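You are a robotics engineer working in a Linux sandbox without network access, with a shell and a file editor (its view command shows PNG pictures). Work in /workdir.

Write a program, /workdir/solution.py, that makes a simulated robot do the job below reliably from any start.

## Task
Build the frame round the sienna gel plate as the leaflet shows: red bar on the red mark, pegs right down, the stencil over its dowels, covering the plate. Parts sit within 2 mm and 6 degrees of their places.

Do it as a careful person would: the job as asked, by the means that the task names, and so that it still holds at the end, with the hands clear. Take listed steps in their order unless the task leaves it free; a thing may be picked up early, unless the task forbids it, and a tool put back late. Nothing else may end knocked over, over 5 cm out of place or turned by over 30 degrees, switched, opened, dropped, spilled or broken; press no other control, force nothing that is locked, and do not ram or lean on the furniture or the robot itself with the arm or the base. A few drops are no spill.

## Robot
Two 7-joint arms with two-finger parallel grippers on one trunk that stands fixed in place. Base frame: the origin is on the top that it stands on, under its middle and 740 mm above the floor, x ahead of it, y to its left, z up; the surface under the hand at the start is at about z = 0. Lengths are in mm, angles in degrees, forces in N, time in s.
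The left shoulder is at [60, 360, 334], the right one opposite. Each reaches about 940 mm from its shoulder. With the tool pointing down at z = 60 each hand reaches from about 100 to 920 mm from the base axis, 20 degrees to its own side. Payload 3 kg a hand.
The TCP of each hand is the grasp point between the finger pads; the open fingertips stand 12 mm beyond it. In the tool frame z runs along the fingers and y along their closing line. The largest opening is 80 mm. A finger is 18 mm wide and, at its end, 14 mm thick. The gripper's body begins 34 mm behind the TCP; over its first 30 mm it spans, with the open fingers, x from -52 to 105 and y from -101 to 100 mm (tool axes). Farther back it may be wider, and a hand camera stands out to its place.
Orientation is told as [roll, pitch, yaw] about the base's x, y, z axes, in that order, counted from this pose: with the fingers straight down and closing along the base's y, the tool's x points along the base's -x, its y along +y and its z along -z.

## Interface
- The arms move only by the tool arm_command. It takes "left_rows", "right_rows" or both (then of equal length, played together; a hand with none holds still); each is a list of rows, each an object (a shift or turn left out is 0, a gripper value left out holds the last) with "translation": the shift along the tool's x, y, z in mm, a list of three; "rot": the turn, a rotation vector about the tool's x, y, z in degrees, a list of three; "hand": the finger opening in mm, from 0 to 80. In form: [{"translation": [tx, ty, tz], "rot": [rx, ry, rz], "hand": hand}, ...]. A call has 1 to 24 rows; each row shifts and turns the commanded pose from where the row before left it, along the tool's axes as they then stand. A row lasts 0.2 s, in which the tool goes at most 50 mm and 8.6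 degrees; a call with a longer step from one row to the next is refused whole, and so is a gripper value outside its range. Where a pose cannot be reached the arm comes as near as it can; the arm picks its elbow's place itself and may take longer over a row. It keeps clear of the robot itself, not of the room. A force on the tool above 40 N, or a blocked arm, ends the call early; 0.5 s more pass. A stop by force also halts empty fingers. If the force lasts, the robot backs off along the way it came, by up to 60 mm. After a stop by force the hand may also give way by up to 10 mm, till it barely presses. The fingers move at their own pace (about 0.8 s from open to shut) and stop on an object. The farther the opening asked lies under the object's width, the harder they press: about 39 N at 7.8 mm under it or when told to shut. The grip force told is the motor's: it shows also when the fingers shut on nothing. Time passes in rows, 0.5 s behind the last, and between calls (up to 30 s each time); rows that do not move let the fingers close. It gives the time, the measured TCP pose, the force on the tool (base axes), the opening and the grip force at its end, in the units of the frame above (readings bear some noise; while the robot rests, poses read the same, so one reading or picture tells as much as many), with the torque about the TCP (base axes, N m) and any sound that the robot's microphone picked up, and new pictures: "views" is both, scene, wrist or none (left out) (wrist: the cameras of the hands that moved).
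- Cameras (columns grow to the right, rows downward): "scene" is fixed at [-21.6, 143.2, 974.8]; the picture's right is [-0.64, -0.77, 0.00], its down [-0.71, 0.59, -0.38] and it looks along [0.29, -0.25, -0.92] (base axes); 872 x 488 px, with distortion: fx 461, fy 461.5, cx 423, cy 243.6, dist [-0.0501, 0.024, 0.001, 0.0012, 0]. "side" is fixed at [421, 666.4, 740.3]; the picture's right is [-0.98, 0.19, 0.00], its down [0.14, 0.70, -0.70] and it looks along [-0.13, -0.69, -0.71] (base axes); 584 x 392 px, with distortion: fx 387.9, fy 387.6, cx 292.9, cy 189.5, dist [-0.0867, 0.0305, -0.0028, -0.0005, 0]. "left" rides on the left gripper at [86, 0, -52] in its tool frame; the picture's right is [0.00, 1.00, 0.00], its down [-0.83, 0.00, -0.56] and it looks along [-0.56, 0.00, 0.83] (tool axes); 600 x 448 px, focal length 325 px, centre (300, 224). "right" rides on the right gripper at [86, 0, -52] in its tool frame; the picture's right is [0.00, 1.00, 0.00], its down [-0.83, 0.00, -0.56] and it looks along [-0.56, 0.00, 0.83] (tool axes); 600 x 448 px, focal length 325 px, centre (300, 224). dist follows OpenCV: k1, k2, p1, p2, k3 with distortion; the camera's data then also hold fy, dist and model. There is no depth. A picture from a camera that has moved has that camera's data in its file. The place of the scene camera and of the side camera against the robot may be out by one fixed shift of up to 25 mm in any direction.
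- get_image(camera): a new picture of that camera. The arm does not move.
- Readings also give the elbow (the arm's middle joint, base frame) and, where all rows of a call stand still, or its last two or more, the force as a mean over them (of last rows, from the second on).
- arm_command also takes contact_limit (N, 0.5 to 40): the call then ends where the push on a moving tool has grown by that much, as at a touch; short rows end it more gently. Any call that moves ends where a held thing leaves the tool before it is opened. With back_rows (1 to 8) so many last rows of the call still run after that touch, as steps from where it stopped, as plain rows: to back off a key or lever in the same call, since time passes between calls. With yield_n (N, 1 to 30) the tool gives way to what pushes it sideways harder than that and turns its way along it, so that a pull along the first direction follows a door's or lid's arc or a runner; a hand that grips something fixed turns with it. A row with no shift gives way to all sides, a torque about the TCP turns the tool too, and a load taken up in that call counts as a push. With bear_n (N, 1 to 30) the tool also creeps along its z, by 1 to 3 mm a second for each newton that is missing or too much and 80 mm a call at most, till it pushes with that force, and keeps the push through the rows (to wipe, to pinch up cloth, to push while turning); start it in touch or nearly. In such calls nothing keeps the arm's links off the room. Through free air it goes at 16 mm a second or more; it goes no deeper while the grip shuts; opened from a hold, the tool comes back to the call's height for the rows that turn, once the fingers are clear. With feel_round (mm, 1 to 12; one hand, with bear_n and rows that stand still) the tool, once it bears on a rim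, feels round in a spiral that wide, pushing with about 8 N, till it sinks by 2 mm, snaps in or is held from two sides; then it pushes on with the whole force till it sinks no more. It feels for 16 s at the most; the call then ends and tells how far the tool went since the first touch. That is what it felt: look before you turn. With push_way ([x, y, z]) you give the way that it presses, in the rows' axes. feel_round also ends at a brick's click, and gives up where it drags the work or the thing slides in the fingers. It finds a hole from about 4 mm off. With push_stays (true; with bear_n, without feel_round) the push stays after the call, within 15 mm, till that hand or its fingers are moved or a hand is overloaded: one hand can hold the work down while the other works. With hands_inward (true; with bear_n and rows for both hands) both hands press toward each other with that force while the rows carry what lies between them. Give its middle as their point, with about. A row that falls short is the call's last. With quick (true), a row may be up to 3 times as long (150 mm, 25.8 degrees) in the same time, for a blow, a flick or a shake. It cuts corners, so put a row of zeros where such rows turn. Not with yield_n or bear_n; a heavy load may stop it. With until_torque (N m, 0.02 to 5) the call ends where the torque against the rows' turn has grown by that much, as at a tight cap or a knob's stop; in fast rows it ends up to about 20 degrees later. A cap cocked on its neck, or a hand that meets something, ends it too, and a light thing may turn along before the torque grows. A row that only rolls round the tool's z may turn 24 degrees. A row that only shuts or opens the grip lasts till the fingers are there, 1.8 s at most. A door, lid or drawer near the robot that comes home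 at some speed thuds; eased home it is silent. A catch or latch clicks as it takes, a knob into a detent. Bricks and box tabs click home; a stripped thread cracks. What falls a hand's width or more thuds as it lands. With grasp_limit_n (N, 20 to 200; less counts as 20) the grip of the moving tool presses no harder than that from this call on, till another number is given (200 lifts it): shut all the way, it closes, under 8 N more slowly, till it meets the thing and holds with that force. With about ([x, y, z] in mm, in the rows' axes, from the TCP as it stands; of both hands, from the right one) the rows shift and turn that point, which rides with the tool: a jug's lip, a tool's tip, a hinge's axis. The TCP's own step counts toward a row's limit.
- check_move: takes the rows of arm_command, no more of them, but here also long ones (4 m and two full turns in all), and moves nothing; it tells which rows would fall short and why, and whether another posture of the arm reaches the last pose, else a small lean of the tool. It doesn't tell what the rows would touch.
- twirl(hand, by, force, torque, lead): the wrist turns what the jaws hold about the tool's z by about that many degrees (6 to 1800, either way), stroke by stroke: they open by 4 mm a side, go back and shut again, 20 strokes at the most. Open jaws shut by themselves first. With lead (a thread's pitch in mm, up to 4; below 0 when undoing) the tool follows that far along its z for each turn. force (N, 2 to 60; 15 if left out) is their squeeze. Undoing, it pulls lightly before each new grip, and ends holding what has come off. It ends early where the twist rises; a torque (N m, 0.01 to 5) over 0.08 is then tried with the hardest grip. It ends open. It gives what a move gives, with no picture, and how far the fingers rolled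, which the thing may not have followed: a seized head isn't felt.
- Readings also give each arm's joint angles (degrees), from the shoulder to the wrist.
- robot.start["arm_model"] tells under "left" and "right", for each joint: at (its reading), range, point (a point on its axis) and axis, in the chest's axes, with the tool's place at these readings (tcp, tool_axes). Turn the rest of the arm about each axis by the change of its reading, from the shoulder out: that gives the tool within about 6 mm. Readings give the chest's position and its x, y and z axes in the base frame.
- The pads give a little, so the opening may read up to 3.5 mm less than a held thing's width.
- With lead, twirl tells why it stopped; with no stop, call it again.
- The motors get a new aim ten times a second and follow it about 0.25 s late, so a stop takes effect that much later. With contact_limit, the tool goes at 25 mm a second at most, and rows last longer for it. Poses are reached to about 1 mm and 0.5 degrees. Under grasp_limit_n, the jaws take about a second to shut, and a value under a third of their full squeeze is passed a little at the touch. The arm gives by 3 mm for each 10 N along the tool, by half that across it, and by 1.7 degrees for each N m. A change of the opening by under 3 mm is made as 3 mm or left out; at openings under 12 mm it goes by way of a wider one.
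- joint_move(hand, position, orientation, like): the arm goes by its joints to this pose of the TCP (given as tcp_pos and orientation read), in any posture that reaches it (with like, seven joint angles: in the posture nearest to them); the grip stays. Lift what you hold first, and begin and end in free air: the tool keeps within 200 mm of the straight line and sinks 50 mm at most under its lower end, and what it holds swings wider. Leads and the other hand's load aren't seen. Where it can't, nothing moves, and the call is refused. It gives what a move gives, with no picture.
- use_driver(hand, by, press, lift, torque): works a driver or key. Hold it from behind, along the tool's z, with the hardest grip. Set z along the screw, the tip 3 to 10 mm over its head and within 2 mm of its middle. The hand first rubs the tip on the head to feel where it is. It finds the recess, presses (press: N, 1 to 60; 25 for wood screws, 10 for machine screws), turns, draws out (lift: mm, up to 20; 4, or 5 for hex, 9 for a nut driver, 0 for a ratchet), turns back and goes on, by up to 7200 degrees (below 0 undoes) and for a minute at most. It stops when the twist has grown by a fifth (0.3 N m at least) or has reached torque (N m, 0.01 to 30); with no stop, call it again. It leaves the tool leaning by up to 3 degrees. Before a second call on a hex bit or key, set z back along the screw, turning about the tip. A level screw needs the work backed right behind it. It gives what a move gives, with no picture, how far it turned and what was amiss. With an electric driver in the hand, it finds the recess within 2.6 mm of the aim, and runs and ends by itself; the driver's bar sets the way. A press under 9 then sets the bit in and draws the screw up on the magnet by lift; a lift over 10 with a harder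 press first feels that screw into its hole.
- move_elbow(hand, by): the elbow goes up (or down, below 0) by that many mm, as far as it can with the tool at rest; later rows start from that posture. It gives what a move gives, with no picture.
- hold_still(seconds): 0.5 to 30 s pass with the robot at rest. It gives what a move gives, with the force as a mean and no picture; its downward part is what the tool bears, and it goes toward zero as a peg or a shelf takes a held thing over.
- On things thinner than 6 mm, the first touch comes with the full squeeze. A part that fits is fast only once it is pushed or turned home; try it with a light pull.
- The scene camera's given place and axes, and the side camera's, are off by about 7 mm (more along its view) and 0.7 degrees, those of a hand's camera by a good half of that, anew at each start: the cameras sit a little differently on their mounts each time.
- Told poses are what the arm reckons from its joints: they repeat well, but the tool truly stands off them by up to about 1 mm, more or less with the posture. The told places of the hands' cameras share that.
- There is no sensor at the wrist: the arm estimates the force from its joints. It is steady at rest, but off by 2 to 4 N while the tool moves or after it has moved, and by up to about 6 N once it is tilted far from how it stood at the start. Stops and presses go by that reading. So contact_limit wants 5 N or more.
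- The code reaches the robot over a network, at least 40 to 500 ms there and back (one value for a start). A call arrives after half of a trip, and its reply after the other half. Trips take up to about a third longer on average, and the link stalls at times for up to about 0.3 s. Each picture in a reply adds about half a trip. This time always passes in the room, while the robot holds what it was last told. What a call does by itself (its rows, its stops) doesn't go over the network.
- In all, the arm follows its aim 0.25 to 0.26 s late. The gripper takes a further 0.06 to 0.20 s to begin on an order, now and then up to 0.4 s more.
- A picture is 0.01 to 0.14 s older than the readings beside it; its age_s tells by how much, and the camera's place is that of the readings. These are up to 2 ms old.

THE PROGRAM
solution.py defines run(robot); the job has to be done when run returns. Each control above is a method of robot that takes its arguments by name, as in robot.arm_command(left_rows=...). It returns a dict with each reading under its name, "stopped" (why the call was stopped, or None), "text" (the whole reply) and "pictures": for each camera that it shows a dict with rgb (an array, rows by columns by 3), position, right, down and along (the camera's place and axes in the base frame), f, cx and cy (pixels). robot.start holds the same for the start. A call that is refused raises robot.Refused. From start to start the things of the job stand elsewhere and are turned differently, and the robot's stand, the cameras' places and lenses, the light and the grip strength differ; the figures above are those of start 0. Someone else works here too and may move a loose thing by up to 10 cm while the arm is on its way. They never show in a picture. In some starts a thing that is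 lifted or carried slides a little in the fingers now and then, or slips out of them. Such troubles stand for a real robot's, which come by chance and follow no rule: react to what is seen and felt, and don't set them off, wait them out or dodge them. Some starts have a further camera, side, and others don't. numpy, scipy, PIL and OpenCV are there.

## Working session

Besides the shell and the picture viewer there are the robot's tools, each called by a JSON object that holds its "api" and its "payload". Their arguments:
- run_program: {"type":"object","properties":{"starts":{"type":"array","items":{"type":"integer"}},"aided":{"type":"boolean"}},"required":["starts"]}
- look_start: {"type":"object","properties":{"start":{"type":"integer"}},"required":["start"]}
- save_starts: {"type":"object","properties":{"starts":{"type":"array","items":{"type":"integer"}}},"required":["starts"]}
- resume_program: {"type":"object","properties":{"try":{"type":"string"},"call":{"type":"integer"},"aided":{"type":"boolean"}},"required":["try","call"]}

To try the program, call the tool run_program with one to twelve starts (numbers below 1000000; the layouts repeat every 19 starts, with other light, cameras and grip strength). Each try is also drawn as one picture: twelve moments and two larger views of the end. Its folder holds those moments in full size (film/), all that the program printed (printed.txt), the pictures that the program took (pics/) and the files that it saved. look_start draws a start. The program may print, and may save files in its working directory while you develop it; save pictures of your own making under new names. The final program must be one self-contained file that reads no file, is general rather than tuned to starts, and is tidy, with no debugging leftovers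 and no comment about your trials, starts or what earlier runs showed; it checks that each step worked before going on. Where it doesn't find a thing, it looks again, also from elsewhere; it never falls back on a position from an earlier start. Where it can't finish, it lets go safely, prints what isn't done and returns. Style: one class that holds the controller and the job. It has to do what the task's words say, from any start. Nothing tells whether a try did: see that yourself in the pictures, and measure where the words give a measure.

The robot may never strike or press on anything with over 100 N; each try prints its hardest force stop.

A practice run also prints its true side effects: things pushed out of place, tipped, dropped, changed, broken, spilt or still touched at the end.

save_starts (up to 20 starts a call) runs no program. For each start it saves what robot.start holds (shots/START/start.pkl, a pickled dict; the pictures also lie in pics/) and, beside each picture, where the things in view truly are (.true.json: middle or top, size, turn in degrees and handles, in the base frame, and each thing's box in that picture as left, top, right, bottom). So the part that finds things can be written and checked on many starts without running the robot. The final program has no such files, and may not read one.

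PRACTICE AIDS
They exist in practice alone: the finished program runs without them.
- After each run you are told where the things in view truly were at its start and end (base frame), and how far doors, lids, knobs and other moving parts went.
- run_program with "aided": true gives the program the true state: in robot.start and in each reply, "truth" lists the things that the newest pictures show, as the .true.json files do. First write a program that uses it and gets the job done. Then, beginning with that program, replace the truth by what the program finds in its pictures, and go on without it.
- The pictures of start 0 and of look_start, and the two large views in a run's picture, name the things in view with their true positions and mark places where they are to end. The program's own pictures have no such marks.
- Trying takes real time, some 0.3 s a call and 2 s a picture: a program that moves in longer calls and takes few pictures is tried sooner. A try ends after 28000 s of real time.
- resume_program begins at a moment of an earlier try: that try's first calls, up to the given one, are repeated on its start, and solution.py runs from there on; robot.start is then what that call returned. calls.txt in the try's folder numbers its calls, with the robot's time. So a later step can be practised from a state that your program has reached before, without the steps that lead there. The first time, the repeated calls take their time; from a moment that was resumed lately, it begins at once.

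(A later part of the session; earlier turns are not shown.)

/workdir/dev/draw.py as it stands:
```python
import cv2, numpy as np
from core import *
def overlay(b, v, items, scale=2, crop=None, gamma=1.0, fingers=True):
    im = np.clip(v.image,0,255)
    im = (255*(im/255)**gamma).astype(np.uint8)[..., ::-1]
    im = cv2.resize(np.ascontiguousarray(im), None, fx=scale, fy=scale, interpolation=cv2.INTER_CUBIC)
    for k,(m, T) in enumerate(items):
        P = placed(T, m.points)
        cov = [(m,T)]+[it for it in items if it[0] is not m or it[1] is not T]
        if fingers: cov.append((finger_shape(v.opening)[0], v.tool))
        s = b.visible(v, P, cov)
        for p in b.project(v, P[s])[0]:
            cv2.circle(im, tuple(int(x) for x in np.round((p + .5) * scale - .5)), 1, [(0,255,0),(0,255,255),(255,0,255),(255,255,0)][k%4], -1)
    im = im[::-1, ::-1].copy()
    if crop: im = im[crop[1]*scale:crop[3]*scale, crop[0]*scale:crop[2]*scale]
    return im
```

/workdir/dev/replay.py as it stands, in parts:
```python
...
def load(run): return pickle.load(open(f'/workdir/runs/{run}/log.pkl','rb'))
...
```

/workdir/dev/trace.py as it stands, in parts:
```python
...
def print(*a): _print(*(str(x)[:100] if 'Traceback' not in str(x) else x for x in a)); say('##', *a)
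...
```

{"api": "run_program", "payload": {"starts": [12,18,2,3,4,5], "aided": true}}

```text
start 12: the program ran to its end; ended at 682 s after 364 calls; force stops 0; side effects: none; picture: runs/028_start12/film.png
truly, at the start (base frame, mm): dark side bar middle [385.0, 183.0, 22.0], turned -88.0 degrees; dark side bar middle [385.0, -167.0, 22.0], turned -92.0 degrees; pale front bar middle [385.0, -227.0, 20.0], turned 1.0 degrees; red back bar middle [385.0, -287.0, 20.0], turned -1.0 degrees; yellow peg middle [245.0, -167.0, 30.0], turned -90.0 degrees; yellow peg middle [245.0, -217.0, 30.0], turned -90.0 degrees; yellow peg middle [245.0, -267.0, 30.0], turned -90.0 degrees; yellow peg middle [245.0, -317.0, 30.0], turned -90.0 degrees; register dowel middle [284.0, 222.0, 30.0], turned -55.0 degrees; register dowel middle [240.0, 297.0, 30.0], turned -136.0 degrees; framed pebble stencil middle [424.0, 362.0, 22.0], turned 1.0 degrees; frame leaflet middle [620.0, 8.0, 133.0], turned -90.0 degrees; frame project board middle [355.0, 8.0, 16.0], turned -90.0 degrees
truly, at the end (base frame, mm): dark side bar middle [320.0, 97.0, 31.0], turned -90.0 degrees; dark side bar middle [320.0, -82.0, 31.0], turned -90.0 degrees; pale front bar middle [256.0, 7.0, 32.0], turned 90.0 degrees; red back bar middle [384.0, 7.0, 32.0], turned 90.0 degrees; yellow peg middle [384.0, 97.0, 34.0], turned -90.0 degrees; yellow peg middle [256.0, -83.0, 34.0], turned -90.0 degrees; yellow peg middle [256.0, 97.0, 34.0], turned -92.0 degrees; yellow peg middle [384.0, -82.0, 34.0], turned -91.0 degrees; register dowel middle [384.0, -33.0, 42.0], turned -58.0 degrees; register dowel middle [384.0, 47.0, 42.0], turned -137.0 degrees; framed pebble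 stencil middle [337.0, 7.0, 47.0], turned -90.0 degrees; teal t-shirt middle [329.0, -496.0, 32.0], its own corners (two of the hem, then the upper outer ends) [[241.0, -504.0, 2.0], [314.0, -491.0, 1.0], [374.0, -594.0, 1.0], [270.0, -420.0, 1.0]], the middle of its top edge [416.0, -519.0, 2.0], 21% lying open; spotted cloth middle [332.0, 521.0, 15.0], its own corners [[468.0, 591.0, 1.0], [253.0, 601.0, 1.0], [205.0, 443.0, 1.0], [448.0, 449.0, 2.0]], 38% lying open
The frame is built.
cpu 35 s

start 18: the program ran to its end; ended at 984 s after 488 calls; force stops 0; side effects: none; picture: runs/028_start18/film.png
truly, at the start (base frame, mm): dark side bar middle [385.0, 183.0, 22.0], turned -88.0 degrees; dark side bar middle [385.0, -167.0, 22.0], turned -92.0 degrees; pale front bar middle [385.0, -227.0, 20.0], turned 1.0 degrees; red back bar middle [431.0, -327.0, 20.0], turned 7.0 degrees; yellow peg middle [245.0, -167.0, 30.0], turned -90.0 degrees; yellow peg middle [245.0, -217.0, 30.0], turned -90.0 degrees; yellow peg middle [245.0, -267.0, 30.0], turned -90.0 degrees; yellow peg middle [245.0, -317.0, 30.0], turned -90.0 degrees; register dowel middle [254.0, 163.0, 30.0], turned 104.0 degrees; register dowel middle [186.0, 268.0, 6.0], turned -89.0 degrees; framed pebble stencil middle [393.0, 297.0, 19.0], turned -89.0 degrees; frame leaflet middle [620.0, 8.0, 133.0], turned -90.0 degrees
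truly, at the end (base frame, mm): dark side bar middle [320.0, 97.0, 31.0], turned -90.0 degrees; dark side bar middle [320.0, -83.0, 31.0], turned -90.0 degrees; pale front bar middle [256.0, 7.0, 32.0], turned 90.0 degrees; red back bar middle [383.0, 7.0, 32.0], turned 90.0 degrees; yellow peg middle [383.0, 97.0, 34.0], turned -90.0 degrees; yellow peg middle [256.0, -83.0, 34.0], turned -90.0 degrees; yellow peg middle [255.0, 97.0, 34.0], turned -96.0 degrees; yellow peg middle [384.0, -83.0, 34.0], turned -90.0 degrees; register dowel middle [383.0, -32.0, 42.0], turned 103.0 degrees; register dowel middle [383.0, 47.0, 42.0], turned 169.0 degrees; framed pebble stencil middle [336.0, 7.0, 47.0], turned -90.0 degrees; teal t-shirt middle [329.0, -496.0, 32.0], its own corners (two of the hem, then the upper outer ends) [[241.0, -504.0, 2.0], [314.0, -491.0, 1.0], [374.0, -594.0, 1.0], [270.0, -420.0, 1.0]], the middle of its top edge [416.0, -519.0, 2.0], 21% lying open; spotted cloth middle [332.0, 521.0, 15.0], its own corners [[468.0, 591.0, 1.0], [253.0, 601.0, 1.0], [205.0, 443.0, 1.0], [448.0, 453.0, 2.0]], 38% lying open
Fitting a dowel: the dowel is not where it was seen
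Fitting a dowel: the dowel is not where it was seen
The frame is built.
cpu 64 s

start 2: the program ran to its end; ended at 2318 s after 551 calls; force stops 1, the hardest at 40 N; side effects: none; picture: runs/028_start2/film.png
truly, at the start (base frame, mm): dark side bar middle [385.0, 183.0, 22.0], turned -88.0 degrees; dark side bar middle [358.0, -173.0, 22.0], turned 85.0 degrees; pale front bar middle [385.0, -227.0, 20.0], turned 1.0 degrees; red back bar middle [383.0, -320.0, 20.0], turned -22.0 degrees; yellow peg middle [245.0, -167.0, 30.0], turned -90.0 degrees; yellow peg middle [245.0, -217.0, 30.0], turned -90.0 degrees; yellow peg middle [245.0, -267.0, 30.0], turned -90.0 degrees; yellow peg middle [245.0, -317.0, 30.0], turned -90.0 degrees; register dowel middle [245.0, 198.0, 30.0], turned -90.0 degrees; register dowel middle [288.0, 304.0, 30.0], turned 9.0 degrees; framed pebble stencil middle [410.0, 287.0, 19.0], turned 77.0 degrees; frame leaflet middle [619.0, -3.0, 133.0], turned -91.0 degrees; gel plate base middle [320.0, 8.0, 26.0], turned -90.0 degrees; frame project board middle [355.0, 8.0, 16.0], turned -90.0 degrees; spotted cloth middle [332.0, 521.0, 15.0], its own corners [[468.0, 591.0, 1.0], [253.0, 601.0, 1.0], [205.0, 443.0, 1.0], [448.0, 453.0, 2.0]], 38% lying open
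truly, at the end (base frame, mm): dark side bar middle [319.0, 98.0, 32.0], turned -90.0 degrees; dark side bar middle [320.0, -82.0, 31.0], turned 90.0 degrees; pale front bar middle [385.0, -227.0, 20.0], turned 1.0 degrees; red back bar middle [383.0, -320.0, 20.0], turned -22.0 degrees; yellow peg middle [245.0, -167.0, 30.0], turned -90.0 degrees; yellow peg middle [245.0, -217.0, 30.0], turned -90.0 degrees; yellow peg middle [245.0, -267.0, 30.0], turned -90.0 degrees; yellow peg middle [245.0, -317.0, 30.0], turned -90.0 degrees; register dowel middle [245.0, 198.0, 30.0], turned -90.0 degrees; register dowel middle [288.0, 304.0, 30.0], turned 9.0 degrees; framed pebble stencil middle [410.0, 287.0, 19.0], turned 77.0 degrees; teal t-shirt middle [329.0, -496.0, 32.0], its own corners (two of the hem, then the upper outer ends) [[241.0, -504.0, 2.0], [314.0, -491.0, 1.0], [374.0, -594.0, 1.0], [270.0, -420.0, 1.0]], the middle of its top edge [416.0, -519.0, 2.0], 21% lying open; spotted cloth middle [332.0, 521.0, 15.0], its own corners [[468.0, 591.0, 1.0], [253.0, 601.0, 1.0], [205.0, 443.0, 1.0], [448.0, 453.0, 2.0]], 38% lying open
Fitting a side bar: the side bar does not sit right down
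Fitting a side bar: no hand can take the side bar
Fitting a side bar: no hand can take the side bar
Fitting a side bar: no hand can take the side bar
Fitting a side bar: no side bar is found
Fitting a side bar: no hand can take the side bar
Fitting a side bar: no hand can take the side bar
Fitting a side bar: no hand can take the side bar
Fitting a side bar: the side bar rests otherwise than it seemed
Fitting a side bar: no hand can take the side bar
Fitting a side bar: no side bar is found
Fitting a side bar: no hand can take the side bar
Not done: side bar, red bar, pale bar, peg, peg, peg, peg, dowel, dowel, stencil.
cpu 1240 s

start 3: the program ran to its end; ended at 692 s after 367 calls; force stops 0; side effects: none; picture: runs/028_start3/film.png
truly, at the start (base frame, mm): dark side bar middle [385.0, 183.0, 22.0], turned -88.0 degrees; dark side bar middle [385.0, -167.0, 22.0], turned -92.0 degrees; pale front bar middle [385.0, -227.0, 20.0], turned 1.0 degrees; red back bar middle [385.0, -287.0, 20.0], turned -1.0 degrees; yellow peg middle [245.0, -167.0, 30.0], turned -90.0 degrees; yellow peg middle [245.0, -217.0, 30.0], turned -90.0 degrees; yellow peg middle [245.0, -267.0, 30.0], turned -90.0 degrees; yellow peg middle [245.0, -317.0, 30.0], turned -90.0 degrees; register dowel middle [206.0, 153.0, 30.0], turned 176.0 degrees; register dowel middle [219.0, 264.0, 30.0], turned -11.0 degrees; framed pebble stencil middle [422.0, 298.0, 19.0], turned -49.0 degrees; frame leaflet middle [620.0, 8.0, 133.0], turned -90.0 degrees; frame project board middle [355.0, 8.0, 16.0], turned -90.0 degrees; teal t-shirt middle [329.0, -496.0, 32.0], its own corners (two of the hem, then the upper outer ends) [[241.0, -504.0, 2.0], [314.0, -491.0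, 1.0], [374.0, -594.0, 1.0], [270.0, -420.0, 1.0]], the middle of its top edge [416.0, -519.0, 2.0], 21% lying open; gel plate base middle [320.0, 8.0, 26.0], turned -90.0 degrees
truly, at the end (base frame, mm): dark side bar middle [320.0, 97.0, 31.0], turned -90.0 degrees; dark side bar middle [320.0, -82.0, 31.0], turned -90.0 degrees; pale front bar middle [256.0, 7.0, 32.0], turned 90.0 degrees; red back bar middle [384.0, 8.0, 32.0], turned 90.0 degrees; yellow peg middle [384.0, 97.0, 34.0], turned -90.0 degrees; yellow peg middle [256.0, -83.0, 34.0], turned -91.0 degrees; yellow peg middle [256.0, 97.0, 34.0], turned -90.0 degrees; yellow peg middle [384.0, -82.0, 34.0], turned -90.0 degrees; register dowel middle [384.0, -32.0, 42.0], turned 179.0 degrees; register dowel middle [383.0, 48.0, 42.0], turned -9.0 degrees; framed pebble stencil middle [337.0, 8.0, 47.0], turned -90.0 degrees; teal t-shirt middle [329.0, -496.0, 32.0], its own corners (two of the hem, then the upper outer ends) [[241.0, -504.0, 2.0], [314.0, -491.0, 1.0], [374.0, -594.0, 1.0], [270.0, -420.0, 1.0]], the middle of its top edge [416.0, -519.0, 2.0], 21% lying open; spotted cloth middle [332.0, 521.0, 15.0], its own corners [[468.0, 591.0, 1.0], [253.0, 601.0, 1.0], [205.0, 443.0, 1.0], [448.0, 453.0, 2.0]], 38% lying open
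Fitting a dowel: the dowel rests otherwise than it seemed
The frame is built.
cpu 36 s

start 4: the program ran to its end; ended at 2065 s after 493 calls; force stops 0; side effects: none; picture: runs/028_start4/film.png
truly, at the start (base frame, mm): dark side bar middle [385.0, 183.0, 22.0], turned -88.0 degrees; dark side bar middle [385.0, -167.0, 22.0], turned -92.0 degrees; pale front bar middle [385.0, -227.0, 20.0], turned 1.0 degrees; red back bar middle [421.0, -318.0, 20.0], turned 149.0 degrees; yellow peg middle [245.0, -167.0, 30.0], turned -90.0 degrees; yellow peg middle [245.0, -217.0, 30.0], turned -90.0 degrees; yellow peg middle [245.0, -267.0, 30.0], turned -90.0 degrees; yellow peg middle [245.0, -317.0, 30.0], turned -90.0 degrees; register dowel middle [170.0, 147.0, 18.0], turned -137.0 degrees; register dowel middle [258.0, 301.0, 30.0], turned -134.0 degrees; framed pebble stencil middle [430.0, 303.0, 19.0], turned 15.0 degrees; frame leaflet middle [620.0, 8.0, 133.0], turned -90.0 degrees
truly, at the end (base frame, mm): dark side bar middle [318.0, 98.0, 32.0], turned -90.0 degrees; dark side bar middle [320.0, -82.0, 31.0], turned -90.0 degrees; pale front bar middle [385.0, -227.0, 20.0], turned 1.0 degrees; red back bar middle [421.0, -318.0, 20.0], turned 149.0 degrees; yellow peg middle [245.0, -167.0, 30.0], turned -90.0 degrees; yellow peg middle [245.0, -217.0, 30.0], turned -90.0 degrees; yellow peg middle [245.0, -267.0, 30.0], turned -90.0 degrees; yellow peg middle [245.0, -317.0, 30.0], turned -90.0 degrees; register dowel middle [170.0, 147.0, 18.0], turned -137.0 degrees; register dowel middle [258.0, 301.0, 30.0], turned -134.0 degrees; framed pebble stencil middle [430.0, 303.0, 19.0], turned 15.0 degrees; teal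 t-shirt middle [329.0, -496.0, 32.0], its own corners (two of the hem, then the upper outer ends) [[242.0, -503.0, 2.0], [314.0, -491.0, 1.0], [374.0, -594.0, 1.0], [270.0, -420.0, 1.0]], the middle of its top edge [416.0, -519.0, 2.0], 21% lying open; spotted cloth middle [332.0, 521.0, 15.0], its own corners [[468.0, 591.0, 1.0], [253.0, 601.0, 1.0], [205.0, 443.0, 1.0], [448.0, 453.0, 2.0]], 38% lying open
Fitting a side bar: the side bar does not sit right down
Fitting a side bar: no hand can take the side bar
Fitting a side bar: no hand can take the side bar
Fitting a side bar: no hand can take the side bar
Fitting a side bar: no side bar is found
Fitting a side bar: no hand can take the side bar
Fitting a side bar: no hand can take the side bar
Fitting a side bar: no hand can take the side bar
Fitting a side bar: the side bar rests otherwise than it seemed
Fitting a side bar: no hand can take the side bar
Fitting a side bar: no side bar is found
Fitting a side bar: no hand can take the side bar
Not done: side bar, red bar, pale bar, peg, peg, peg, peg, dowel, dowel, stencil.
cpu 1178 s

start 5: the program ran to its end; ended at 761 s after 364 calls; force stops 0; side effects: none; picture: runs/028_start5/film.png
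truly, at the start (base frame, mm): dark side bar middle [385.0, 183.0, 22.0], turned -88.0 degrees; dark side bar middle [385.0, -167.0, 22.0], turned -92.0 degrees; pale front bar middle [385.0, -227.0, 20.0], turned 1.0 degrees; red back bar middle [385.0, -287.0, 20.0], turned -1.0 degrees; yellow peg middle [245.0, -167.0, 30.0], turned -90.0 degrees; yellow peg middle [245.0, -217.0, 30.0], turned -90.0 degrees; yellow peg middle [245.0, -267.0, 30.0], turned -90.0 degrees; yellow peg middle [245.0, -317.0, 30.0], turned -90.0 degrees; register dowel middle [271.0, 203.0, 30.0], turned -175.0 degrees; register dowel middle [282.0, 299.0, 30.0], turned 34.0 degrees; framed pebble stencil middle [393.0, 297.0, 19.0], turned -89.0 degrees; frame leaflet middle [620.0, 8.0, 133.0], turned -90.0 degrees; gel plate base middle [320.0, 8.0, 26.0], turned -90.0 degrees; frame project board middle [355.0, 8.0, 16.0], turned -90.0 degrees; teal t-shirt middle [329.0, -496.0, 32.0], its own corners (two of the hem, then the upper outer ends) [[242.0, -503.0, 2.0], [314.0, -491.0, 1.0], [374.0, -594.0, 1.0], [270.0, -420.0, 1.0]], the middle of its top edge [416.0, -519.0, 2.0], 21% lying open
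truly, at the end (base frame, mm): dark side bar middle [320.0, 97.0, 31.0], turned -90.0 degrees; dark side bar middle [320.0, -83.0, 31.0], turned -90.0 degrees; pale front bar middle [256.0, 7.0, 32.0], turned 90.0 degrees; red back bar middle [384.0, 7.0, 32.0], turned 90.0 degrees; yellow peg middle [384.0, 97.0, 34.0], turned -90.0 degrees; yellow peg middle [256.0, -83.0, 34.0], turned -90.0 degrees; yellow peg middle [256.0, 97.0, 34.0], turned -75.0 degrees; yellow peg middle [384.0, -83.0, 34.0], turned -90.0 degrees; register dowel middle [384.0, -33.0, 42.0], turned -175.0 degrees; register dowel middle [384.0, 47.0, 42.0], turned 31.0 degrees; framed pebble stencil middle [337.0, 7.0, 47.0], turned -90.0 degrees; teal t-shirt middle [329.0, -496.0, 32.0], its own corners (two of the hem, then the upper outer ends) [[242.0, -503.0, 2.0], [314.0, -491.0, 1.0], [374.0, -594.0, 1.0], [270.0, -420.0, 1.0]], the middle of its top edge [416.0, -519.0, 2.0], 21% lying open; spotted cloth middle [332.0, 521.0, 15.0], its own corners [[468.0, 591.0, 1.0], [253.0, 601.0, 1.0], [205.0, 443.0, 1.0], [448.0, 453.0, 2.0]], 38% lying open
The frame is built.
cpu 35 s
```

```bash
cd /workdir && for s in 2 4; do head -32 runs/028_start$s/trace.txt | cut -c1-230; echo; done; for s in 12 18 3 5; do echo == $s; grep '!!\|^##' runs/028_start$s/trace.txt | cut -c1-170; done
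```

```text
   6   15s fit: calibrate base q0.88 [-0.5 -0.6 -0.1 0.4 -0.2 0.1]
  10   28s fit: calibrate base q0.82 [-0.8 -0.4 0.7 -0.0 0.6 -0.3]
  15   40s note_parts: side0.75(358,-173,22) red 0.73(383,-319,21) pale0.54(385,-227,21) peg0.58(245,-167,31) peg0.58(246,-316,31) peg0.58(246,-267,31) peg0.46(246,-216,31)
  20   58s note_parts: side0.75(385,182,22) side0.75(358,-173,22) red 0.73(383,-319,21) pale0.54(385,-227,21) sten0.88(364,297,19) peg0.58(245,-167,31) peg0.58(246,-316,31) peg0.58(246,-267,31) peg0.46(246,-216,31) dowe0.45(289,30
  21   58s plan: side bar (357.9 -172.8 22.3|z 0.00 -0.00 1.00|x175) -> left cost 0.5 open 38 grip (357.9 -172.8 36.8|z -0.00 0.00 -1.00|x-5) put (320.2 -83.1 45.7|z 0.00 -0.00 -1.00|x0)
  24   76s look_again: side bar (358.1 -173.3 22.1|z -0.00 -0.00 1.00|x175) q0.81 ERR[0.1 -0.3 0.1] t0/0
  27   83s look_again: side bar (357.9 -173.4 21.6|z -0.00 -0.00 1.00|x175) q0.65 ERR[-0.1 -0.4 -0.4] t0/0
  28   85s grasp: left w19.2 f30 held (-0.3 0.0 14.7|z -0.00 -0.00 -1.00|x180)
  32   92s fit_load: side bar held (-0.4 0.1 14.9|z -0.00 -0.01 -1.00|x-0) w19.2 ERR[-0.0 -0.3 -0.2] t0/1
  41  116s measure: side bar err mean [0.3 -0.2 0.0] max 0.3 base [320.3 7.4 24.7] ERR[0.6 -0.7 0.3] t0/0
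  44  121s plan: side bar (385.4 182.3 22.4|z 0.00 0.00 1.00|x2) -> right cost 0.5 open 38 grip (385.4 182.3 36.9|z -0.00 -0.00 -1.00|x2) put (320.2 97.4 45.7|z -0.00 -0.00 -1.00|x0)
  47  132s look_again: side bar (385.6 183.0 22.0|z -0.00 0.00 1.00|x2) q0.79 ERR[0.6 -0.0 -0.0] t0/0
  50  139s look_again: side bar (384.9 182.8 21.6|z -0.00 0.00 1.00|x2) q0.70 ERR[-0.1 -0.2 -0.4] t0/0
  51  141s grasp: right w19.1 f31 held (-0.6 0.0 15.3|z 0.01 -0.00 -1.00|x0)
  55  148s fit_load: side bar held (-0.8 -0.1 15.6|z 0.01 -0.00 -1.00|x-0) w19.1 ERR[-0.4 0.3 -0.1] t0/0
## [stop] 57 stopped in row 10 (right hand): the force on the tool passed its limit at 40 N (the readings are from after th
  63  168s measure: side bar err mean [-1.3 0.2 1.5] max 2.9 base [320.0 8.2 24.3] ERR[-0.2 0.3 0.3] t1/1 !!
## Fitting a side bar: the side bar does not sit right down
  63  168s recover: done
  63  168s plan: side bar (318.8 98.3 32.3|z 0.02 -0.00 1.00|x-0) -> none !!
  63  168s plan: side bar (318.8 98.3 32.3|z 0.02 -0.00 1.00|x-0) -> none !!
## Fitting a side bar: no hand can take the side bar
  63  168s recover: done
  68  179s note_parts: red 0.73(383,-319,21) pale0.54(385,-227,21) sten0.88(364,297,19) peg0.58(245,-167,31) peg0.58(246,-316,31) peg0.58(246,-267,31) peg0.46(246,-216,31) dowe0.62(288,303,30) dowe0.30(245,197,30)
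  73  208s note_parts: red 0.75(383,-320,20) pale0.63(384,-227,20) sten0.88(364,297,19) peg0.63(245,-317,30) peg0.61(245,-268,30) peg0.60(245,-167,30) peg0.49(245,-217,30) dowe0.62(288,303,30) dowe0.30(245,197,30)
  78  228s note_parts: side0.36(320,97,31) red 0.75(383,-320,20) pale0.63(384,-227,20) sten0.88(364,297,19) peg0.63(245,-317,30) peg0.61(245,-268,30) peg0.60(245,-167,30) peg0.49(245,-217,30) dowe0.62(288,303,30) dowe0.30(245,197,
  78  228s plan: side bar (319.9 96.7 30.6|z 0.00 0.00 1.00|x1) -> none !!
  78  228s plan: side bar (319.9 96.7 30.6|z 0.00 0.00 1.00|x1) -> none !!
## Fitting a side bar: no hand can take the side bar
  78  228s recover: done
  81  246s note_parts: red 0.75(383,-320,20) pale0.63(384,-227,20) sten0.88(364,297,19) peg0.63(245,-317,30) peg0.61(245,-268,30) peg0.60(245,-167,30) peg0.49(245,-217,30) dowe0.62(288,303,30) dowe0.30(245,197,30)
  86  272s note_parts: red 0.75(383,-320,20) pale0.65(385,-227,20) sten0.88(364,297,19) peg0.63(245,-317,30) peg0.61(245,-268,30) peg0.60(245,-167,30) peg0.51(245,-216,30) dowe0.62(288,303,30) dowe0.30(245,197,30)

   6   14s fit: calibrate base q0.88 [0.0 0.2 0.1 -0.2 -0.0 -0.0]
  10   27s fit: calibrate base q0.83 [-0.8 1.7 0.1 0.4 0.7 -0.2]
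  15   38s note_parts: side0.74(385,-166,22) red 0.80(421,-317,20) pale0.56(385,-226,20) peg0.68(245,-316,30) peg0.60(245,-167,30) peg0.59(245,-267,30) peg0.58(245,-217,30)
  20   56s note_parts: side0.74(385,-166,22) side0.74(385,183,21) red 0.80(421,-317,20) pale0.56(385,-226,20) sten0.82(418,348,19) peg0.68(245,-316,30) peg0.60(245,-167,30) peg0.59(245,-267,30) peg0.58(245,-217,30) dowe0.59(171,14
  21   56s plan: side bar (384.8 -166.3 21.5|z -0.00 -0.00 1.00|x178) -> left cost 0.5 open 38 grip (384.8 -166.3 36.0|z 0.00 0.00 -1.00|x-2) put (320.7 -81.7 45.1|z -0.00 0.00 -1.00|x0)
  24   73s look_again: side bar (385.7 -166.3 21.4|z -0.00 0.00 1.00|x178) q0.82 ERR[0.7 0.7 -0.6] t0/0
  27   79s look_again: side bar (385.8 -166.5 21.0|z -0.00 -0.00 1.00|x178) q0.67 ERR[0.8 0.5 -1.0] t0/0
  28   81s grasp: left w19.2 f23 held (-0.4 0.0 15.3|z 0.00 0.00 -1.00|x-180)
  32   88s fit_load: side bar held (-0.5 0.1 15.4|z 0.00 0.00 -1.00|x0) w19.2 ERR[0.6 0.3 -0.7] t0/0
  41  110s measure: side bar err mean [-0.4 0.3 0.0] max 0.4 base [321.0 8.7 24.1] ERR[0.7 -0.1 -0.4] t0/0
  44  116s plan: side bar (385.3 183.3 21.5|z 0.00 0.00 1.00|x2) -> right cost 0.5 open 38 grip (385.3 183.3 36.0|z -0.00 -0.00 -1.00|x2) put (320.8 98.7 45.1|z -0.00 -0.00 -1.00|x0)
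  47  126s look_again: side bar (384.9 183.0 21.4|z -0.00 0.00 1.00|x2) q0.85 ERR[-0.1 0.0 -0.6] t0/0
  50  135s look_again: side bar (384.7 183.0 21.3|z -0.00 0.00 1.00|x2) q0.77 ERR[-0.3 -0.0 -0.7] t0/0
  51  137s grasp: right w19.2 f23 held (0.4 0.0 14.5|z -0.00 0.01 -1.00|x0)
  55  143s fit_load: side bar held (0.7 -0.1 14.1|z -0.01 0.01 -1.00|x0) w19.2 ERR[0.4 -0.2 -0.4] t1/0
  64  165s measure: side bar err mean [-1.7 0.1 1.5] max 3.1 base [319.8 8.0 24.2] ERR[0.1 0.2 0.2] t1/1 !!
## Fitting a side bar: the side bar does not sit right down
  64  165s recover: done
  64  165s plan: side bar (318.1 98.2 32.2|z 0.02 0.00 1.00|x0) -> none !!
  64  165s plan: side bar (318.1 98.2 32.2|z 0.02 0.00 1.00|x0) -> none !!
## Fitting a side bar: no hand can take the side bar
  64  165s recover: done
  69  176s note_parts: red 0.80(421,-317,20) pale0.56(385,-226,20) sten0.82(418,348,19) peg0.68(245,-316,30) peg0.60(245,-167,30) peg0.59(245,-267,30) peg0.58(245,-217,30) dowe0.67(258,301,30) dowe0.59(171,147,18)
  74  207s note_parts: red 0.80(421,-317,20) pale0.64(385,-227,20) sten0.82(418,348,19) peg0.68(245,-316,30) peg0.60(245,-167,30) peg0.59(245,-267,30) peg0.58(245,-217,30) dowe0.67(258,301,30) dowe0.59(171,147,18)
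  79  230s note_parts: side0.38(319,98,32) red 0.80(421,-317,20) pale0.64(385,-227,20) sten0.82(418,348,19) peg0.68(245,-316,30) peg0.60(245,-167,30) peg0.59(245,-267,30) peg0.58(245,-217,30) dowe0.67(258,301,30) dowe0.65(171,147,
  79  230s plan: side bar (319.0 97.8 31.8|z 0.01 0.00 1.00|x0) -> none !!
  79  230s plan: side bar (319.0 97.8 31.8|z 0.01 0.00 1.00|x0) -> none !!
## Fitting a side bar: no hand can take the side bar
  79  230s recover: done
  82  252s note_parts: red 0.80(421,-317,20) pale0.64(385,-227,20) sten0.82(418,348,19) peg0.68(245,-316,30) peg0.60(245,-167,30) peg0.59(245,-267,30) peg0.58(245,-217,30) dowe0.67(258,301,30) dowe0.65(171,147,18)
  87  281s note_parts: red 0.81(421,-317,20) pale0.64(385,-227,20) sten0.82(418,348,19) peg0.68(245,-316,30) peg0.60(245,-217,30) peg0.60(245,-167,30) peg0.59(245,-267,30) dowe0.67(258,301,30) dowe0.65(171,147,18)
  92  303s note_parts: red 0.81(421,-317,20) pale0.64(385,-227,20) sten0.83(418,348,19) peg0.68(245,-316,30) peg0.60(245,-217,30) peg0.60(245,-167,30) peg0.59(245,-267,30) dowe0.67(258,301,30) dowe0.65(171,147,18)

== 12
  97  221s look_again: pale bar (388.3 -226.4 20.0|z 0.00 -0.00 1.00|x1) q0.96 ERR[3.3 0.6 -0.0] t0/0 !!
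 102  230s fit_load: pale bar held (2.7 0.0 13.9|z 0.01 -0.00 -1.00|x-0) w18.7 ERR[0.2 3.0 -0.2] t0/0 !!
 197  396s fit_load: peg held (0.3 -0.2 20.7|z 0.00 0.01 -1.00|x75) w14.4 ERR[0.9 1.7 0.1] t0/0 !!
## The frame is built.
elbow y -415 j4 169 joint_moves 1 !!
## cpu 35 s
== 18
 220  453s measure: peg err mean [-0.2 -0.4 -1.6] max 1.7 base [320.2 7.2 24.5] ERR[0.8 -0.3 -1.1] t1/1 !!
 265  537s look_again: dowel (254.1 160.8 30.9|z 0.00 0.00 1.00|x-0) q0.51 ERR[0.1 -2.2 0.9] t0/0 !!
 292  584s plan: dowel (186.6 271.4 6.0|z 1.00 0.02 -0.00|x-179) -> none !!
 292  584s plan: dowel (186.6 271.4 6.0|z -1.00 -0.02 0.00|x-179) -> none !!
## Fitting a dowel: the dowel is not where it was seen
 321  645s plan: dowel (186.5 264.4 6.0|z 1.00 0.03 0.00|x2) -> none !!
 321  645s plan: dowel (186.5 264.4 6.0|z -1.00 -0.03 -0.00|x2) -> none !!
## Fitting a dowel: the dowel is not where it was seen
 388  794s plan: dowel (186.6 267.8 6.0|z 1.00 0.02 -0.00|x-179) -> none !!
 388  794s plan: dowel (186.6 267.8 6.0|z -1.00 -0.02 0.00|x-179) -> none !!
 397  816s look_again: dowel (183.8 267.8 5.9|z -1.00 -0.02 -0.00|x1) q0.64 ERR[-2.2 -0.2 -0.1] t90/90 !!
## The frame is built.
elbow y -487 j4 169 joint_moves 3 !!
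## cpu 64 s
== 3
## Fitting a dowel: the dowel rests otherwise than it seemed
## The frame is built.
elbow y -410 j4 169 joint_moves 0 !!
## cpu 36 s
== 5
## The frame is built.
## cpu 35 s
```

```bash
cd /workdir && cat > /tmp/a.py <<'E'
import sys; sys.path.insert(0,'dev')
from replay import *
for run,rng in (('028_start2',range(54,61)),('028_start4',range(54,62)),('028_start3',range(54,61)),('028_start5',range(54,61))):
    log=load(run); print(run)
    for i in rng:
        n,k,r=log[i]
        if 'right_tcp_pos' not in r: continue
        t=[t for t in r.get('truth',[]) if 'side' in t['name'] and abs(t['centre'][1]-98)<10]
        print(i,len(k.get('right_rows',[])),r['right_tcp_pos'],r['right_orientation'],r['right_force'],r['right_wrist_torque'],r['right_grip_width'],r['right_grip_force'],[(x['centre'],x['tilt'],x['yaw']) for x in t])
E
python /tmp/a.py; cat dev/exp3.py | head -40
```

```text
028_start2
54 1 [321.0, 97.8, 70.7] [-0.3, 0.6, 179.8] [-2.1, -0.5, 0.9] [-0.07, -0.11, -0.07] 19.1 30.2 [([320.0, 98.0, 55.0], 0, -90.0)]
55 5 [320.3, 97.2, 62.5] [0.0, 0.2, -179.7] [-1.0, -1.9, 0.8] [0.12, -0.02, 0.04] 19.1 30.2 [([320.0, 97.0, 47.0], 0, -90.0)]
56 3 [319.2, 98.5, 52.3] [4.6, 0.3, -179.7] [-0.5, -0.5, 0.5] [-0.07, 0.01, 0.01] 19.1 30.0 [([319.0, 97.0, 37.0], 5, -90.0)]
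57 24 [319.9, 100.1, 48.3] [4.9, 0.3, 180.0] [-0.7, -0.8, 1.6] [-0.05, 0.04, -0.03] 19.1 30.1 [([319.0, 99.0, 33.0], 6, -90.0)]
58 1 [319.9, 100.2, 48.5] [4.9, 0.3, 179.9] [-0.3, -0.8, 1.8] [-0.02, 0.09, -0.06] 24.0 0.1 [([319.0, 100.0, 34.0], 12, -90.0)]
59 5 [319.8, 100.0, 78.6] [4.9, 0.3, 179.9] [-1.9, -2.2, 0.4] [0.05, -0.08, 0.05] 24.0 0.1 [([319.0, 98.0, 32.0], 1, -90.0)]
60 5 [319.7, 99.6, 113.0] [4.9, 0.4, 179.9] [-0.5, -0.3, -0.6] [-0.12, 0.07, -0.05] 80.0 0.0 [([319.0, 98.0, 32.0], 1, -90.0)]
028_start4
54 1 [320.8, 99.9, 68.7] [0.1, -0.3, -180.0] [-0.9, 1.0, 0.9] [0.01, -0.08, -0.16] 19.2 22.9 [([321.0, 100.0, 55.0], 0, -90.0)]
55 5 [319.7, 97.9, 61.7] [0.7, 0.0, -179.9] [-0.9, 1.5, 0.9] [-0.11, -0.11, -0.14] 19.2 22.8 [([320.0, 98.0, 48.0], 0, -90.0)]
56 3 [318.0, 98.9, 50.3] [5.2, -0.7, -179.5] [-1.0, 0.8, -0.4] [-0.15, 0.09, -0.11] 19.2 23.2 [([318.0, 98.0, 37.0], 5, -90.0)]
57 24 [318.2, 99.1, 45.5] [0.6, -0.4, -179.9] [-3.1, -5.7, 9.2] [-0.22, 0.18, 0.04] 19.2 22.8 [([319.0, 99.0, 32.0], 1, -90.0)]
58 2 [318.3, 99.1, 45.5] [0.4, -0.4, -179.9] [-2.6, -2.8, 8.5] [-0.15, 0.16, 0.06] 19.2 22.9 [([319.0, 99.0, 32.0], 1, -90.0)]
59 1 [318.1, 99.0, 45.4] [0.5, -0.3, -179.9] [-0.3, 1.5, -0.2] [-0.16, 0.06, -0.01] 23.4 0.1 [([318.0, 98.0, 32.0], 1, -90.0)]
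60 5 [318.9, 98.6, 72.1] [0.5, -0.3, -179.9] [-1.0, 0.6, 1.0] [-0.14, -0.03, -0.1] 23.4 0.0 [([318.0, 98.0, 32.0], 1, -90.0)]
61 5 [318.6, 98.6, 107.1] [0.4, -0.2, -180.0] [0.8, 0.3, -0.2] [-0.07, 0.21, -0.32] 79.6 0.0 [([318.0, 98.0, 32.0], 1, -90.0)]
028_start3
54 1 [321.2, 97.6, 71.2] [-0.2, 0.0, 179.7] [0.1, 1.4, 2.2] [0.0, -0.01, -0.02] 18.6 40.7 [([320.0, 98.0, 53.0], 0, -90.0)]
55 5 [321.7, 97.3, 62.9] [-0.2, 0.4, 179.7] [-2.3, 1.2, 0.6] [-0.07, -0.28, 0.11] 18.6 41.0 [([321.0, 97.0, 44.0], 0, -90.0)]
56 3 [320.2, 99.1, 54.8] [5.0, 0.0, -180.0] [-1.3, 3.3, 2.4] [-0.26, -0.06, 0.14] 18.6 41.0 [([319.0, 98.0, 37.0], 5, -90.0)]
57 24 [320.5, 98.8, 48.7] [0.1, 0.5, -179.8] [1.6, -4.7, 5.1] [-0.22, -0.08, -0.06] 18.6 41.5 [([319.0, 99.0, 31.0], 0, -90.0)]
58 2 [320.5, 98.6, 48.7] [-0.3, 0.5, -179.8] [2.8, 0.9, 3.0] [-0.13, -0.24, -0.18] 18.6 41.1 [([319.0, 99.0, 31.0], 0, -90.0)]
59 1 [319.2, 98.7, 47.7] [-0.3, 0.5, -179.7] [0.6, 2.0, 0.6] [-0.06, -0.1, 0.12] 22.8 0.1 [([319.0, 98.0, 31.0], 0, -90.0)]
60 5 [320.2, 98.3, 77.5] [-0.3, 0.5, -179.8] [-1.2, 3.6, -0.3] [-0.26, -0.33, -0.02] 22.8 0.1 [([319.0, 98.0, 31.0], 0, -90.0)]
028_start5
54 1 [320.8, 98.4, 68.5] [0.1, -0.4, -179.8] [0.9, 0.5, 0.5] [-0.05, 0.11, 0.11] 19.1 42.7 [([321.0, 98.0, 54.0], 0, -90.0)]
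55 5 [319.8, 98.6, 62.2] [-0.4, -0.3, -179.8] [0.9, 0.3, 1.7] [0.0, 0.11, 0.18] 19.1 43.0 [([320.0, 98.0, 47.0], 0, -90.0)]
56 3 [318.6, 99.8, 51.7] [5.1, -0.7, -179.9] [1.0, 0.1, 2.3] [0.11, 0.0, 0.06] 19.1 43.3 [([319.0, 98.0, 37.0], 5, -90.0)]
57 24 [319.4, 99.1, 44.9] [0.1, -0.4, -179.9] [1.6, -3.3, 5.1] [-0.13, -0.03, 0.09] 19.1 42.6 [([320.0, 99.0, 31.0], 0, -90.0)]
58 2 [319.4, 99.1, 44.9] [0.0, -0.5, -179.9] [1.4, -0.5, 4.8] [-0.11, 0.0, 0.11] 19.1 42.9 [([320.0, 99.0, 31.0], 0, -90.0)]
59 1 [319.4, 99.1, 44.3] [0.1, -0.4, -180.0] [1.9, 0.1, 4.8] [-0.15, 0.2, 0.11] 24.2 0.3 [([320.0, 99.0, 30.0], 0, -90.0)]
60 5 [318.9, 98.5, 74.0] [0.0, -0.4, -179.9] [1.3, -0.3, -0.7] [0.07, 0.04, -0.07] 24.2 0.2 [([320.0, 99.0, 31.0], 0, -90.0)]

def roll_in(b, h, held, goal, edge, depth, pitch=0, e=1, reach=86, pull=1):
    s = np.sign(edge[0]); c = np.array([e * reach, *edge])
    def at(dx, dy, dz, tp_, tr):
        return goal @ frame(*(c + [e * pull * dx, s * dy, depth + dz]), -s * 5 * tr, e * pitch * tp_) @ frame(*-c) @ inv(held)
    b.move(h, [at(-1.8, -1.5, 3, 1, 1)], step=5, turn=2)
    path = [at(-1.8, -1.5, -3.5, 1, 1), at(2, -1.5, -3.5, 1, 1), at(1, -1.5, -3.5, 0, 1), at(-1.5, -1.5, -3.5, 0, 1), at(0, -1.5, -3.5, 0, 1),
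            at(0, 1.8, -3.5, 0, 1), at(0, 1.5, -4.5, 0, 0), at(0, 0, -5, 0, 0), at(0, 0, -depth - 2, 0, 0)]
    b.move(h, path, step=1.1, turn=1)
def let_go(b, h, w=23.5):
    b.set_fingers(h, w); b.move(h, [nudged(b.tool(h), (0, 0, 60))], step=8)
def dev_main(robot):
    b = FrameBuilder(robot); h = 'right'; by = 8
    b.move('left', [tp(400, 540, 300, 30)]); b.move(h, [tp(430, -250, 300)])
    B = calib(b, h, by); rng = np.random.default_rng(0); cov = []
    for s, T in ((-1, frame(385, -167, 21.5, yaw=-2)), (1, frame(385, 183, 21.5, yaw=2))):
        held = grab(b, h, 'side bar', T, 14.5, 2 * s)
        rel = frame(0, 90 * s, 6.5)
        b.move(h, [nudged(B @ rel, (0, 0, 45)) @ inv(held)], step=25)
        for k in range(4, 5):
            held, B = above(b, h, 'side bar', held, 'base', B, rel, 16)
            goal = B @ rel; off = rng.normal(size=3) * [.5, .5, .2] * (k < 4); print(k, 'off', off)
            roll_in(b, h, held, goal @ frame(*off[:2], 0, yaw=off[2]), (10 * s, -9.5), 3); report(b, h, 'side bar', held, goal, 'roll')
            if k < 4: b.move(h, [nudged(b.tool(h), (0, 0, 20))], step=5)
        let_go(b, h); cov.append((SHAPES['side bar'], goal))
    for kind, s, T in (('red bar', 1, frame(385, -287, 20, yaw=-1)), ('pale bar', -1, frame(385, -227, 20, yaw=1))):
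        b.move(h, [tp(385, -250, 110)])
        held = grab(b, h, kind, T, 13, -s)
        rel = frame(64 * s, 0, 8, yaw=90)
        b.move(h, [nudged(B @ rel, (0, 0, 55)) @ inv(held)], step=25)
        for k in range(9):
            held, B = above(b, h, kind, held, 'base', B, rel, 24, cov)
            goal = B @ rel; off = rng.normal(size=3) * [.5, .5, .2] * (k < 8); print(kind, k, 'off', off)
            roll_in(b, h, held, goal @ frame(*off[:2], 0, yaw=off[2]), (-10 * s, -4), 8, pitch=4 * (k % 2), reach=100, pull=-1); report(b, h, kind, held, goal, 'roll')
            if k < 8: b.move(h, [nudged(b.tool(h), (0, 0, 24))], step=3)
        let_go(b, h); cov.append((SHAPES[kind], goal))
    calib(b, h, by)
```

```bash
cd /workdir && awk '$1>=288 || /^##/' runs/028_start18/trace.txt | cut -c1-220 | head -50; grep -h "measure: .* bar" runs/02[5-8]_*/trace.txt | sed 's/.*measure: //; s/base.*\] ERR/ERR/' | awk '{print $1,$5,$6,$7,$9}' | sort | awk '{printf "%s; ", $0}'
```

```text
 292  584s measure: dowel err mean [-0.6 0.2 0.3] max 0.7 base [319.3 8.3 23.8] ERR[-0.1 0.7 0.1] t1/2
 292  584s plan: dowel (186.6 271.4 6.0|z 1.00 0.02 -0.00|x-179) -> none !!
 292  584s plan: dowel (186.6 271.4 6.0|z -1.00 -0.02 0.00|x-179) -> none !!
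 293  584s plan: dowel (186.6 271.4 6.0|z -1.00 -0.02 0.00|x-179) -> right cost 2.0 open 30 grip (186.6 271.4 16.3|z -0.37 -0.01 -0.93|x1) put (301.0 184.2 28.1|z -0.37 -0.01 -0.93|x1)
 296  594s look_again: dowel (185.1 267.9 6.0|z -1.00 -0.02 0.00|x-179) q0.70 ERR[-0.9 -0.1 -0.0] t90/90
## Fitting a dowel: the dowel is not where it was seen
 301  602s recover: hover q0.00 (187.1 269.9 6.0|z -1.00 -0.02 0.00|x-179) ERR[1.1 1.9 -0.0] t90/90
 308  619s note_parts: sten0.77(441,298,20)
 313  629s note_parts: sten0.77(441,298,20)
 318  638s note_parts: sten0.77(441,298,20)
 321  645s note_parts: sten0.77(441,298,20) dowe0.30(187,264,6)
 321  645s plan: dowel (186.5 264.4 6.0|z 1.00 0.03 0.00|x2) -> none !!
 321  645s plan: dowel (186.5 264.4 6.0|z -1.00 -0.03 -0.00|x2) -> none !!
 324  653s plan: dowel (186.5 264.4 6.0|z -1.00 -0.03 -0.00|x2) -> right cost 3.0 open 30 grip (186.5 264.4 16.3|z -0.37 -0.01 -0.93|x2) put (301.0 184.2 28.1|z -0.37 -0.01 -0.93|x2)
 327  664s look_again: dowel (184.7 268.0 6.0|z -1.00 -0.02 0.00|x-179) q0.57 ERR[-1.3 -0.0 -0.0] t90/90
## Fitting a dowel: the dowel is not where it was seen
 332  672s recover: hover q0.00 (186.7 270.0 6.0|z -1.00 -0.02 0.00|x-179) ERR[0.7 2.0 -0.0] t90/90
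 339  688s note_parts: sten0.77(441,298,20)
 344  700s note_parts: sten0.77(441,298,20)
 349  708s note_parts: sten0.77(441,298,20)
 352  715s note_parts: sten0.77(441,298,20)
 355  721s note_parts: sten0.77(441,298,20)
 360  731s note_parts: sten0.77(441,298,20)
 365  740s note_parts: sten0.77(441,298,20)
 370  749s note_parts: sten0.77(441,298,20)
 375  760s note_parts: sten0.77(441,298,20)
 378  773s note_parts: sten0.77(441,298,20)
 383  784s note_parts: sten0.77(441,298,20)
 388  794s note_parts: sten0.77(441,298,20) dowe0.23(187,268,6)
 388  794s plan: dowel (186.6 267.8 6.0|z 1.00 0.02 -0.00|x-179) -> none !!
 388  794s plan: dowel (186.6 267.8 6.0|z -1.00 -0.02 0.00|x-179) -> none !!
 391  800s plan: dowel (186.6 267.8 6.0|z -1.00 -0.02 0.00|x-179) -> right cost 4.0 open 30 grip (186.6 267.8 16.3|z -0.37 -0.01 -0.93|x1) put (301.0 184.2 28.1|z -0.37 -0.01 -0.93|x1)
 394  811s look_again: dowel (184.9 267.9 6.0|z -1.00 -0.02 0.00|x-179) q0.62 ERR[-1.1 -0.1 0.0] t90/90
 397  816s look_again: dowel (183.8 267.8 5.9|z -1.00 -0.02 -0.00|x1) q0.64 ERR[-2.2 -0.2 -0.1] t90/90 !!
 398  818s grasp: right w10.7 f39 held (2.9 0.0 10.5|z -0.93 -0.01 0.37|x-0)
 405  829s plan: dowel (301.0 184.2 17.8|z -1.00 -0.02 0.00|x-179) -> right cost 0.6 open 30 grip (312.0 184.5 25.6|z 0.00 0.00 -1.00|x1) put (402.7 -7.3 179.0|z -0.34 0.94 -0.00|x-69)
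 407  833s look_again: dowel (302.3 184.1 17.8|z -1.00 -0.03 0.00|x-178) q0.68 ERR[-0.7 0.1 -0.2] t90/90
 410  839s look_again: dowel (302.6 184.0 17.8|z -1.00 -0.04 0.00|x-178) q0.69 ERR[-0.4 0.0 -0.2] t90/90
 411  840s grasp: right w10.4 f39 held (-11.2 0.0 8.5|z -1.00 0.01 -0.00|x179)
 413  844s way_round: [446.9 150.5] [447.3 -7.2]
 415  850s fit_load: dowel held (-11.3 0.1 8.5|z -1.00 0.01 -0.00|x179) w10.4 ERR[0.1 -0.2 0.3] t1/0
 417  856s fit: stand_up dowel q0.71 [0.0 -0.1 0.1 -0.5 0.1 -0.0]
 420  861s grasp: left w11.0 f39 held (0.4 0.0 15.9|z 0.00 -0.00 -1.00|x0)
 426  875s way_round: [444.3 48.1]
 429  881s fit_load: dowel held (0.7 -0.0 16.0|z -0.00 0.00 -1.00|x90) w11.0 ERR[0.3 0.1 0.3] t1/1
 447  908s push_down: short -2.3 off [-0.5 -0.0 -2.5]
 452  918s measure: dowel err mean [-0.4 -0.2 -0.4] max 0.6 base [319.7 7.5 24.1] ERR[0.0 0.7 -0.3] t1/0
 453  918s plan: stencil (440.7 298.1 19.8|z 0.00 0.00 1.00|x91) -> left cost 0.4 open 40 grip (440.7 298.2 29.3|z -0.00 -0.00 -1.00|x91) put (383.7 7.9 56.4|z -0.00 0.00 -1.00|x90)
 455  924s look_again: stencil (440.0 298.0 19.6|z -0.00 0.00 1.00|x91) q0.87 ERR[0.0 -0.0 0.5] t0/0
 458  930s look_again: stencil (440.0 298.3 19.3|z -0.00 0.00 1.00|x91) q0.84 ERR[0.1 0.3 0.2] t0/0
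pale [ 0.51 0.69 max; pale [-0.1 0.7 -0.2] 0.7; pale [-0.28 0.76 -0.2 max; pale [-0.4 -0.7 -0.1] 0.8; pale [0.07 0.64 0.07] 0.7; pale [0.2 0.2 0.0] 0.4; pale [0.2 0.9 -0.1] 1.0; pale [0.3 0.6 0.0] 0.6; pale [0.3 0.7 -0.0] 0.7; pale [0.4 0.6 -0.0] 0.6; pale [0.4 0.6 -0.2] 0.7; pale [0.5 0.6 -0.1] 0.7; pale [0.6 -0.8 -0.2] 0.8; pale [0.6 0.7 -0.0] 0.8; pale [0.7 0.6 -0.1] 0.8; red [ 0.16 -0.33 max; red [ 0.62 0.34 max; red [-0.1 0.1 0.0] 0.3; red [-0.3 0.4 0.0] 0.5; red [-0.45 -0.52 -0.17] 0.9; red [-0.6 -0.3 -0.1] 0.8; red [0.1 -0.4 -0.1] 0.4; red [0.1 0.6 -0.0] 0.6; red [0.2 0.6 -0.0] 0.6; red [0.3 -0.4 0.1] 0.7; red [0.3 -0.5 0.1] 0.6; red [0.4 -0.3 -0.4] 0.8; red [0.5 -0.5 -0.1] 0.6; red [0.5 -0.6 0.0] 0.7; red [0.5 0.6 -0.1] 0.7; side [ 0.35 -0.02 ]; side [ 0.38 -0.22 max; side [-0.0 0.1 0.0] 0.3; side [-0.0 0.6 0.0] 0.8; side [-0.1 -0.0 0.2] 0.3; side [-0.1 -0.1 -0.1] 0.4; side [-0.11 -0. 0.11] 0.4; side [-0.19 0.05 -0.08] 0.3; side [-0.25 -0.18 -0.11] 0.4; side [-0.28 0.08 0.2 max; side [-0.3 -0.1 0.4] 0.5; side [-0.3 0.0 0.2] 0.3; side [-0.3 0.1 -0.0] 0.4; side [-0.3 0.1 -0.2] 0.5; side [-0.3 0.1 0.1] 0.4; side [-0.3 0.2 0.1] 0.4; side [-0.4 -0.0 -0.0] 0.4; side [-0.4 -0.0 0.1] 0.4; side [-0.4 0.0 -0.0] 0.4; side [-0.4 0.1 -0.3] 0.5; side [-0.4 0.1 0.0] 0.4; side [-0.4 0.2 0.0] 0.4; side [-0.4 0.3 -0.0] 0.4; side [-0.4 0.3 0.0] 0.4; side [-0.5 -0.1 0.1] 0.5; side [-0.5 -0.7 -0.1] 0.8; side [-1.3 0.2 1.5] 2.9; side [-1.7 0.1 1.5] 3.1; side [0.1 0.1 -0.1] 0.2; side [0.1 0.1 0.1] 0.3; side [0.2 0.2 0.2] 0.4; side [0.3 -0.2 0.0] 0.3; side [0.3 0.4 0.0] 0.6; side [0.4 0.4 0.1] 0.4; 
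```

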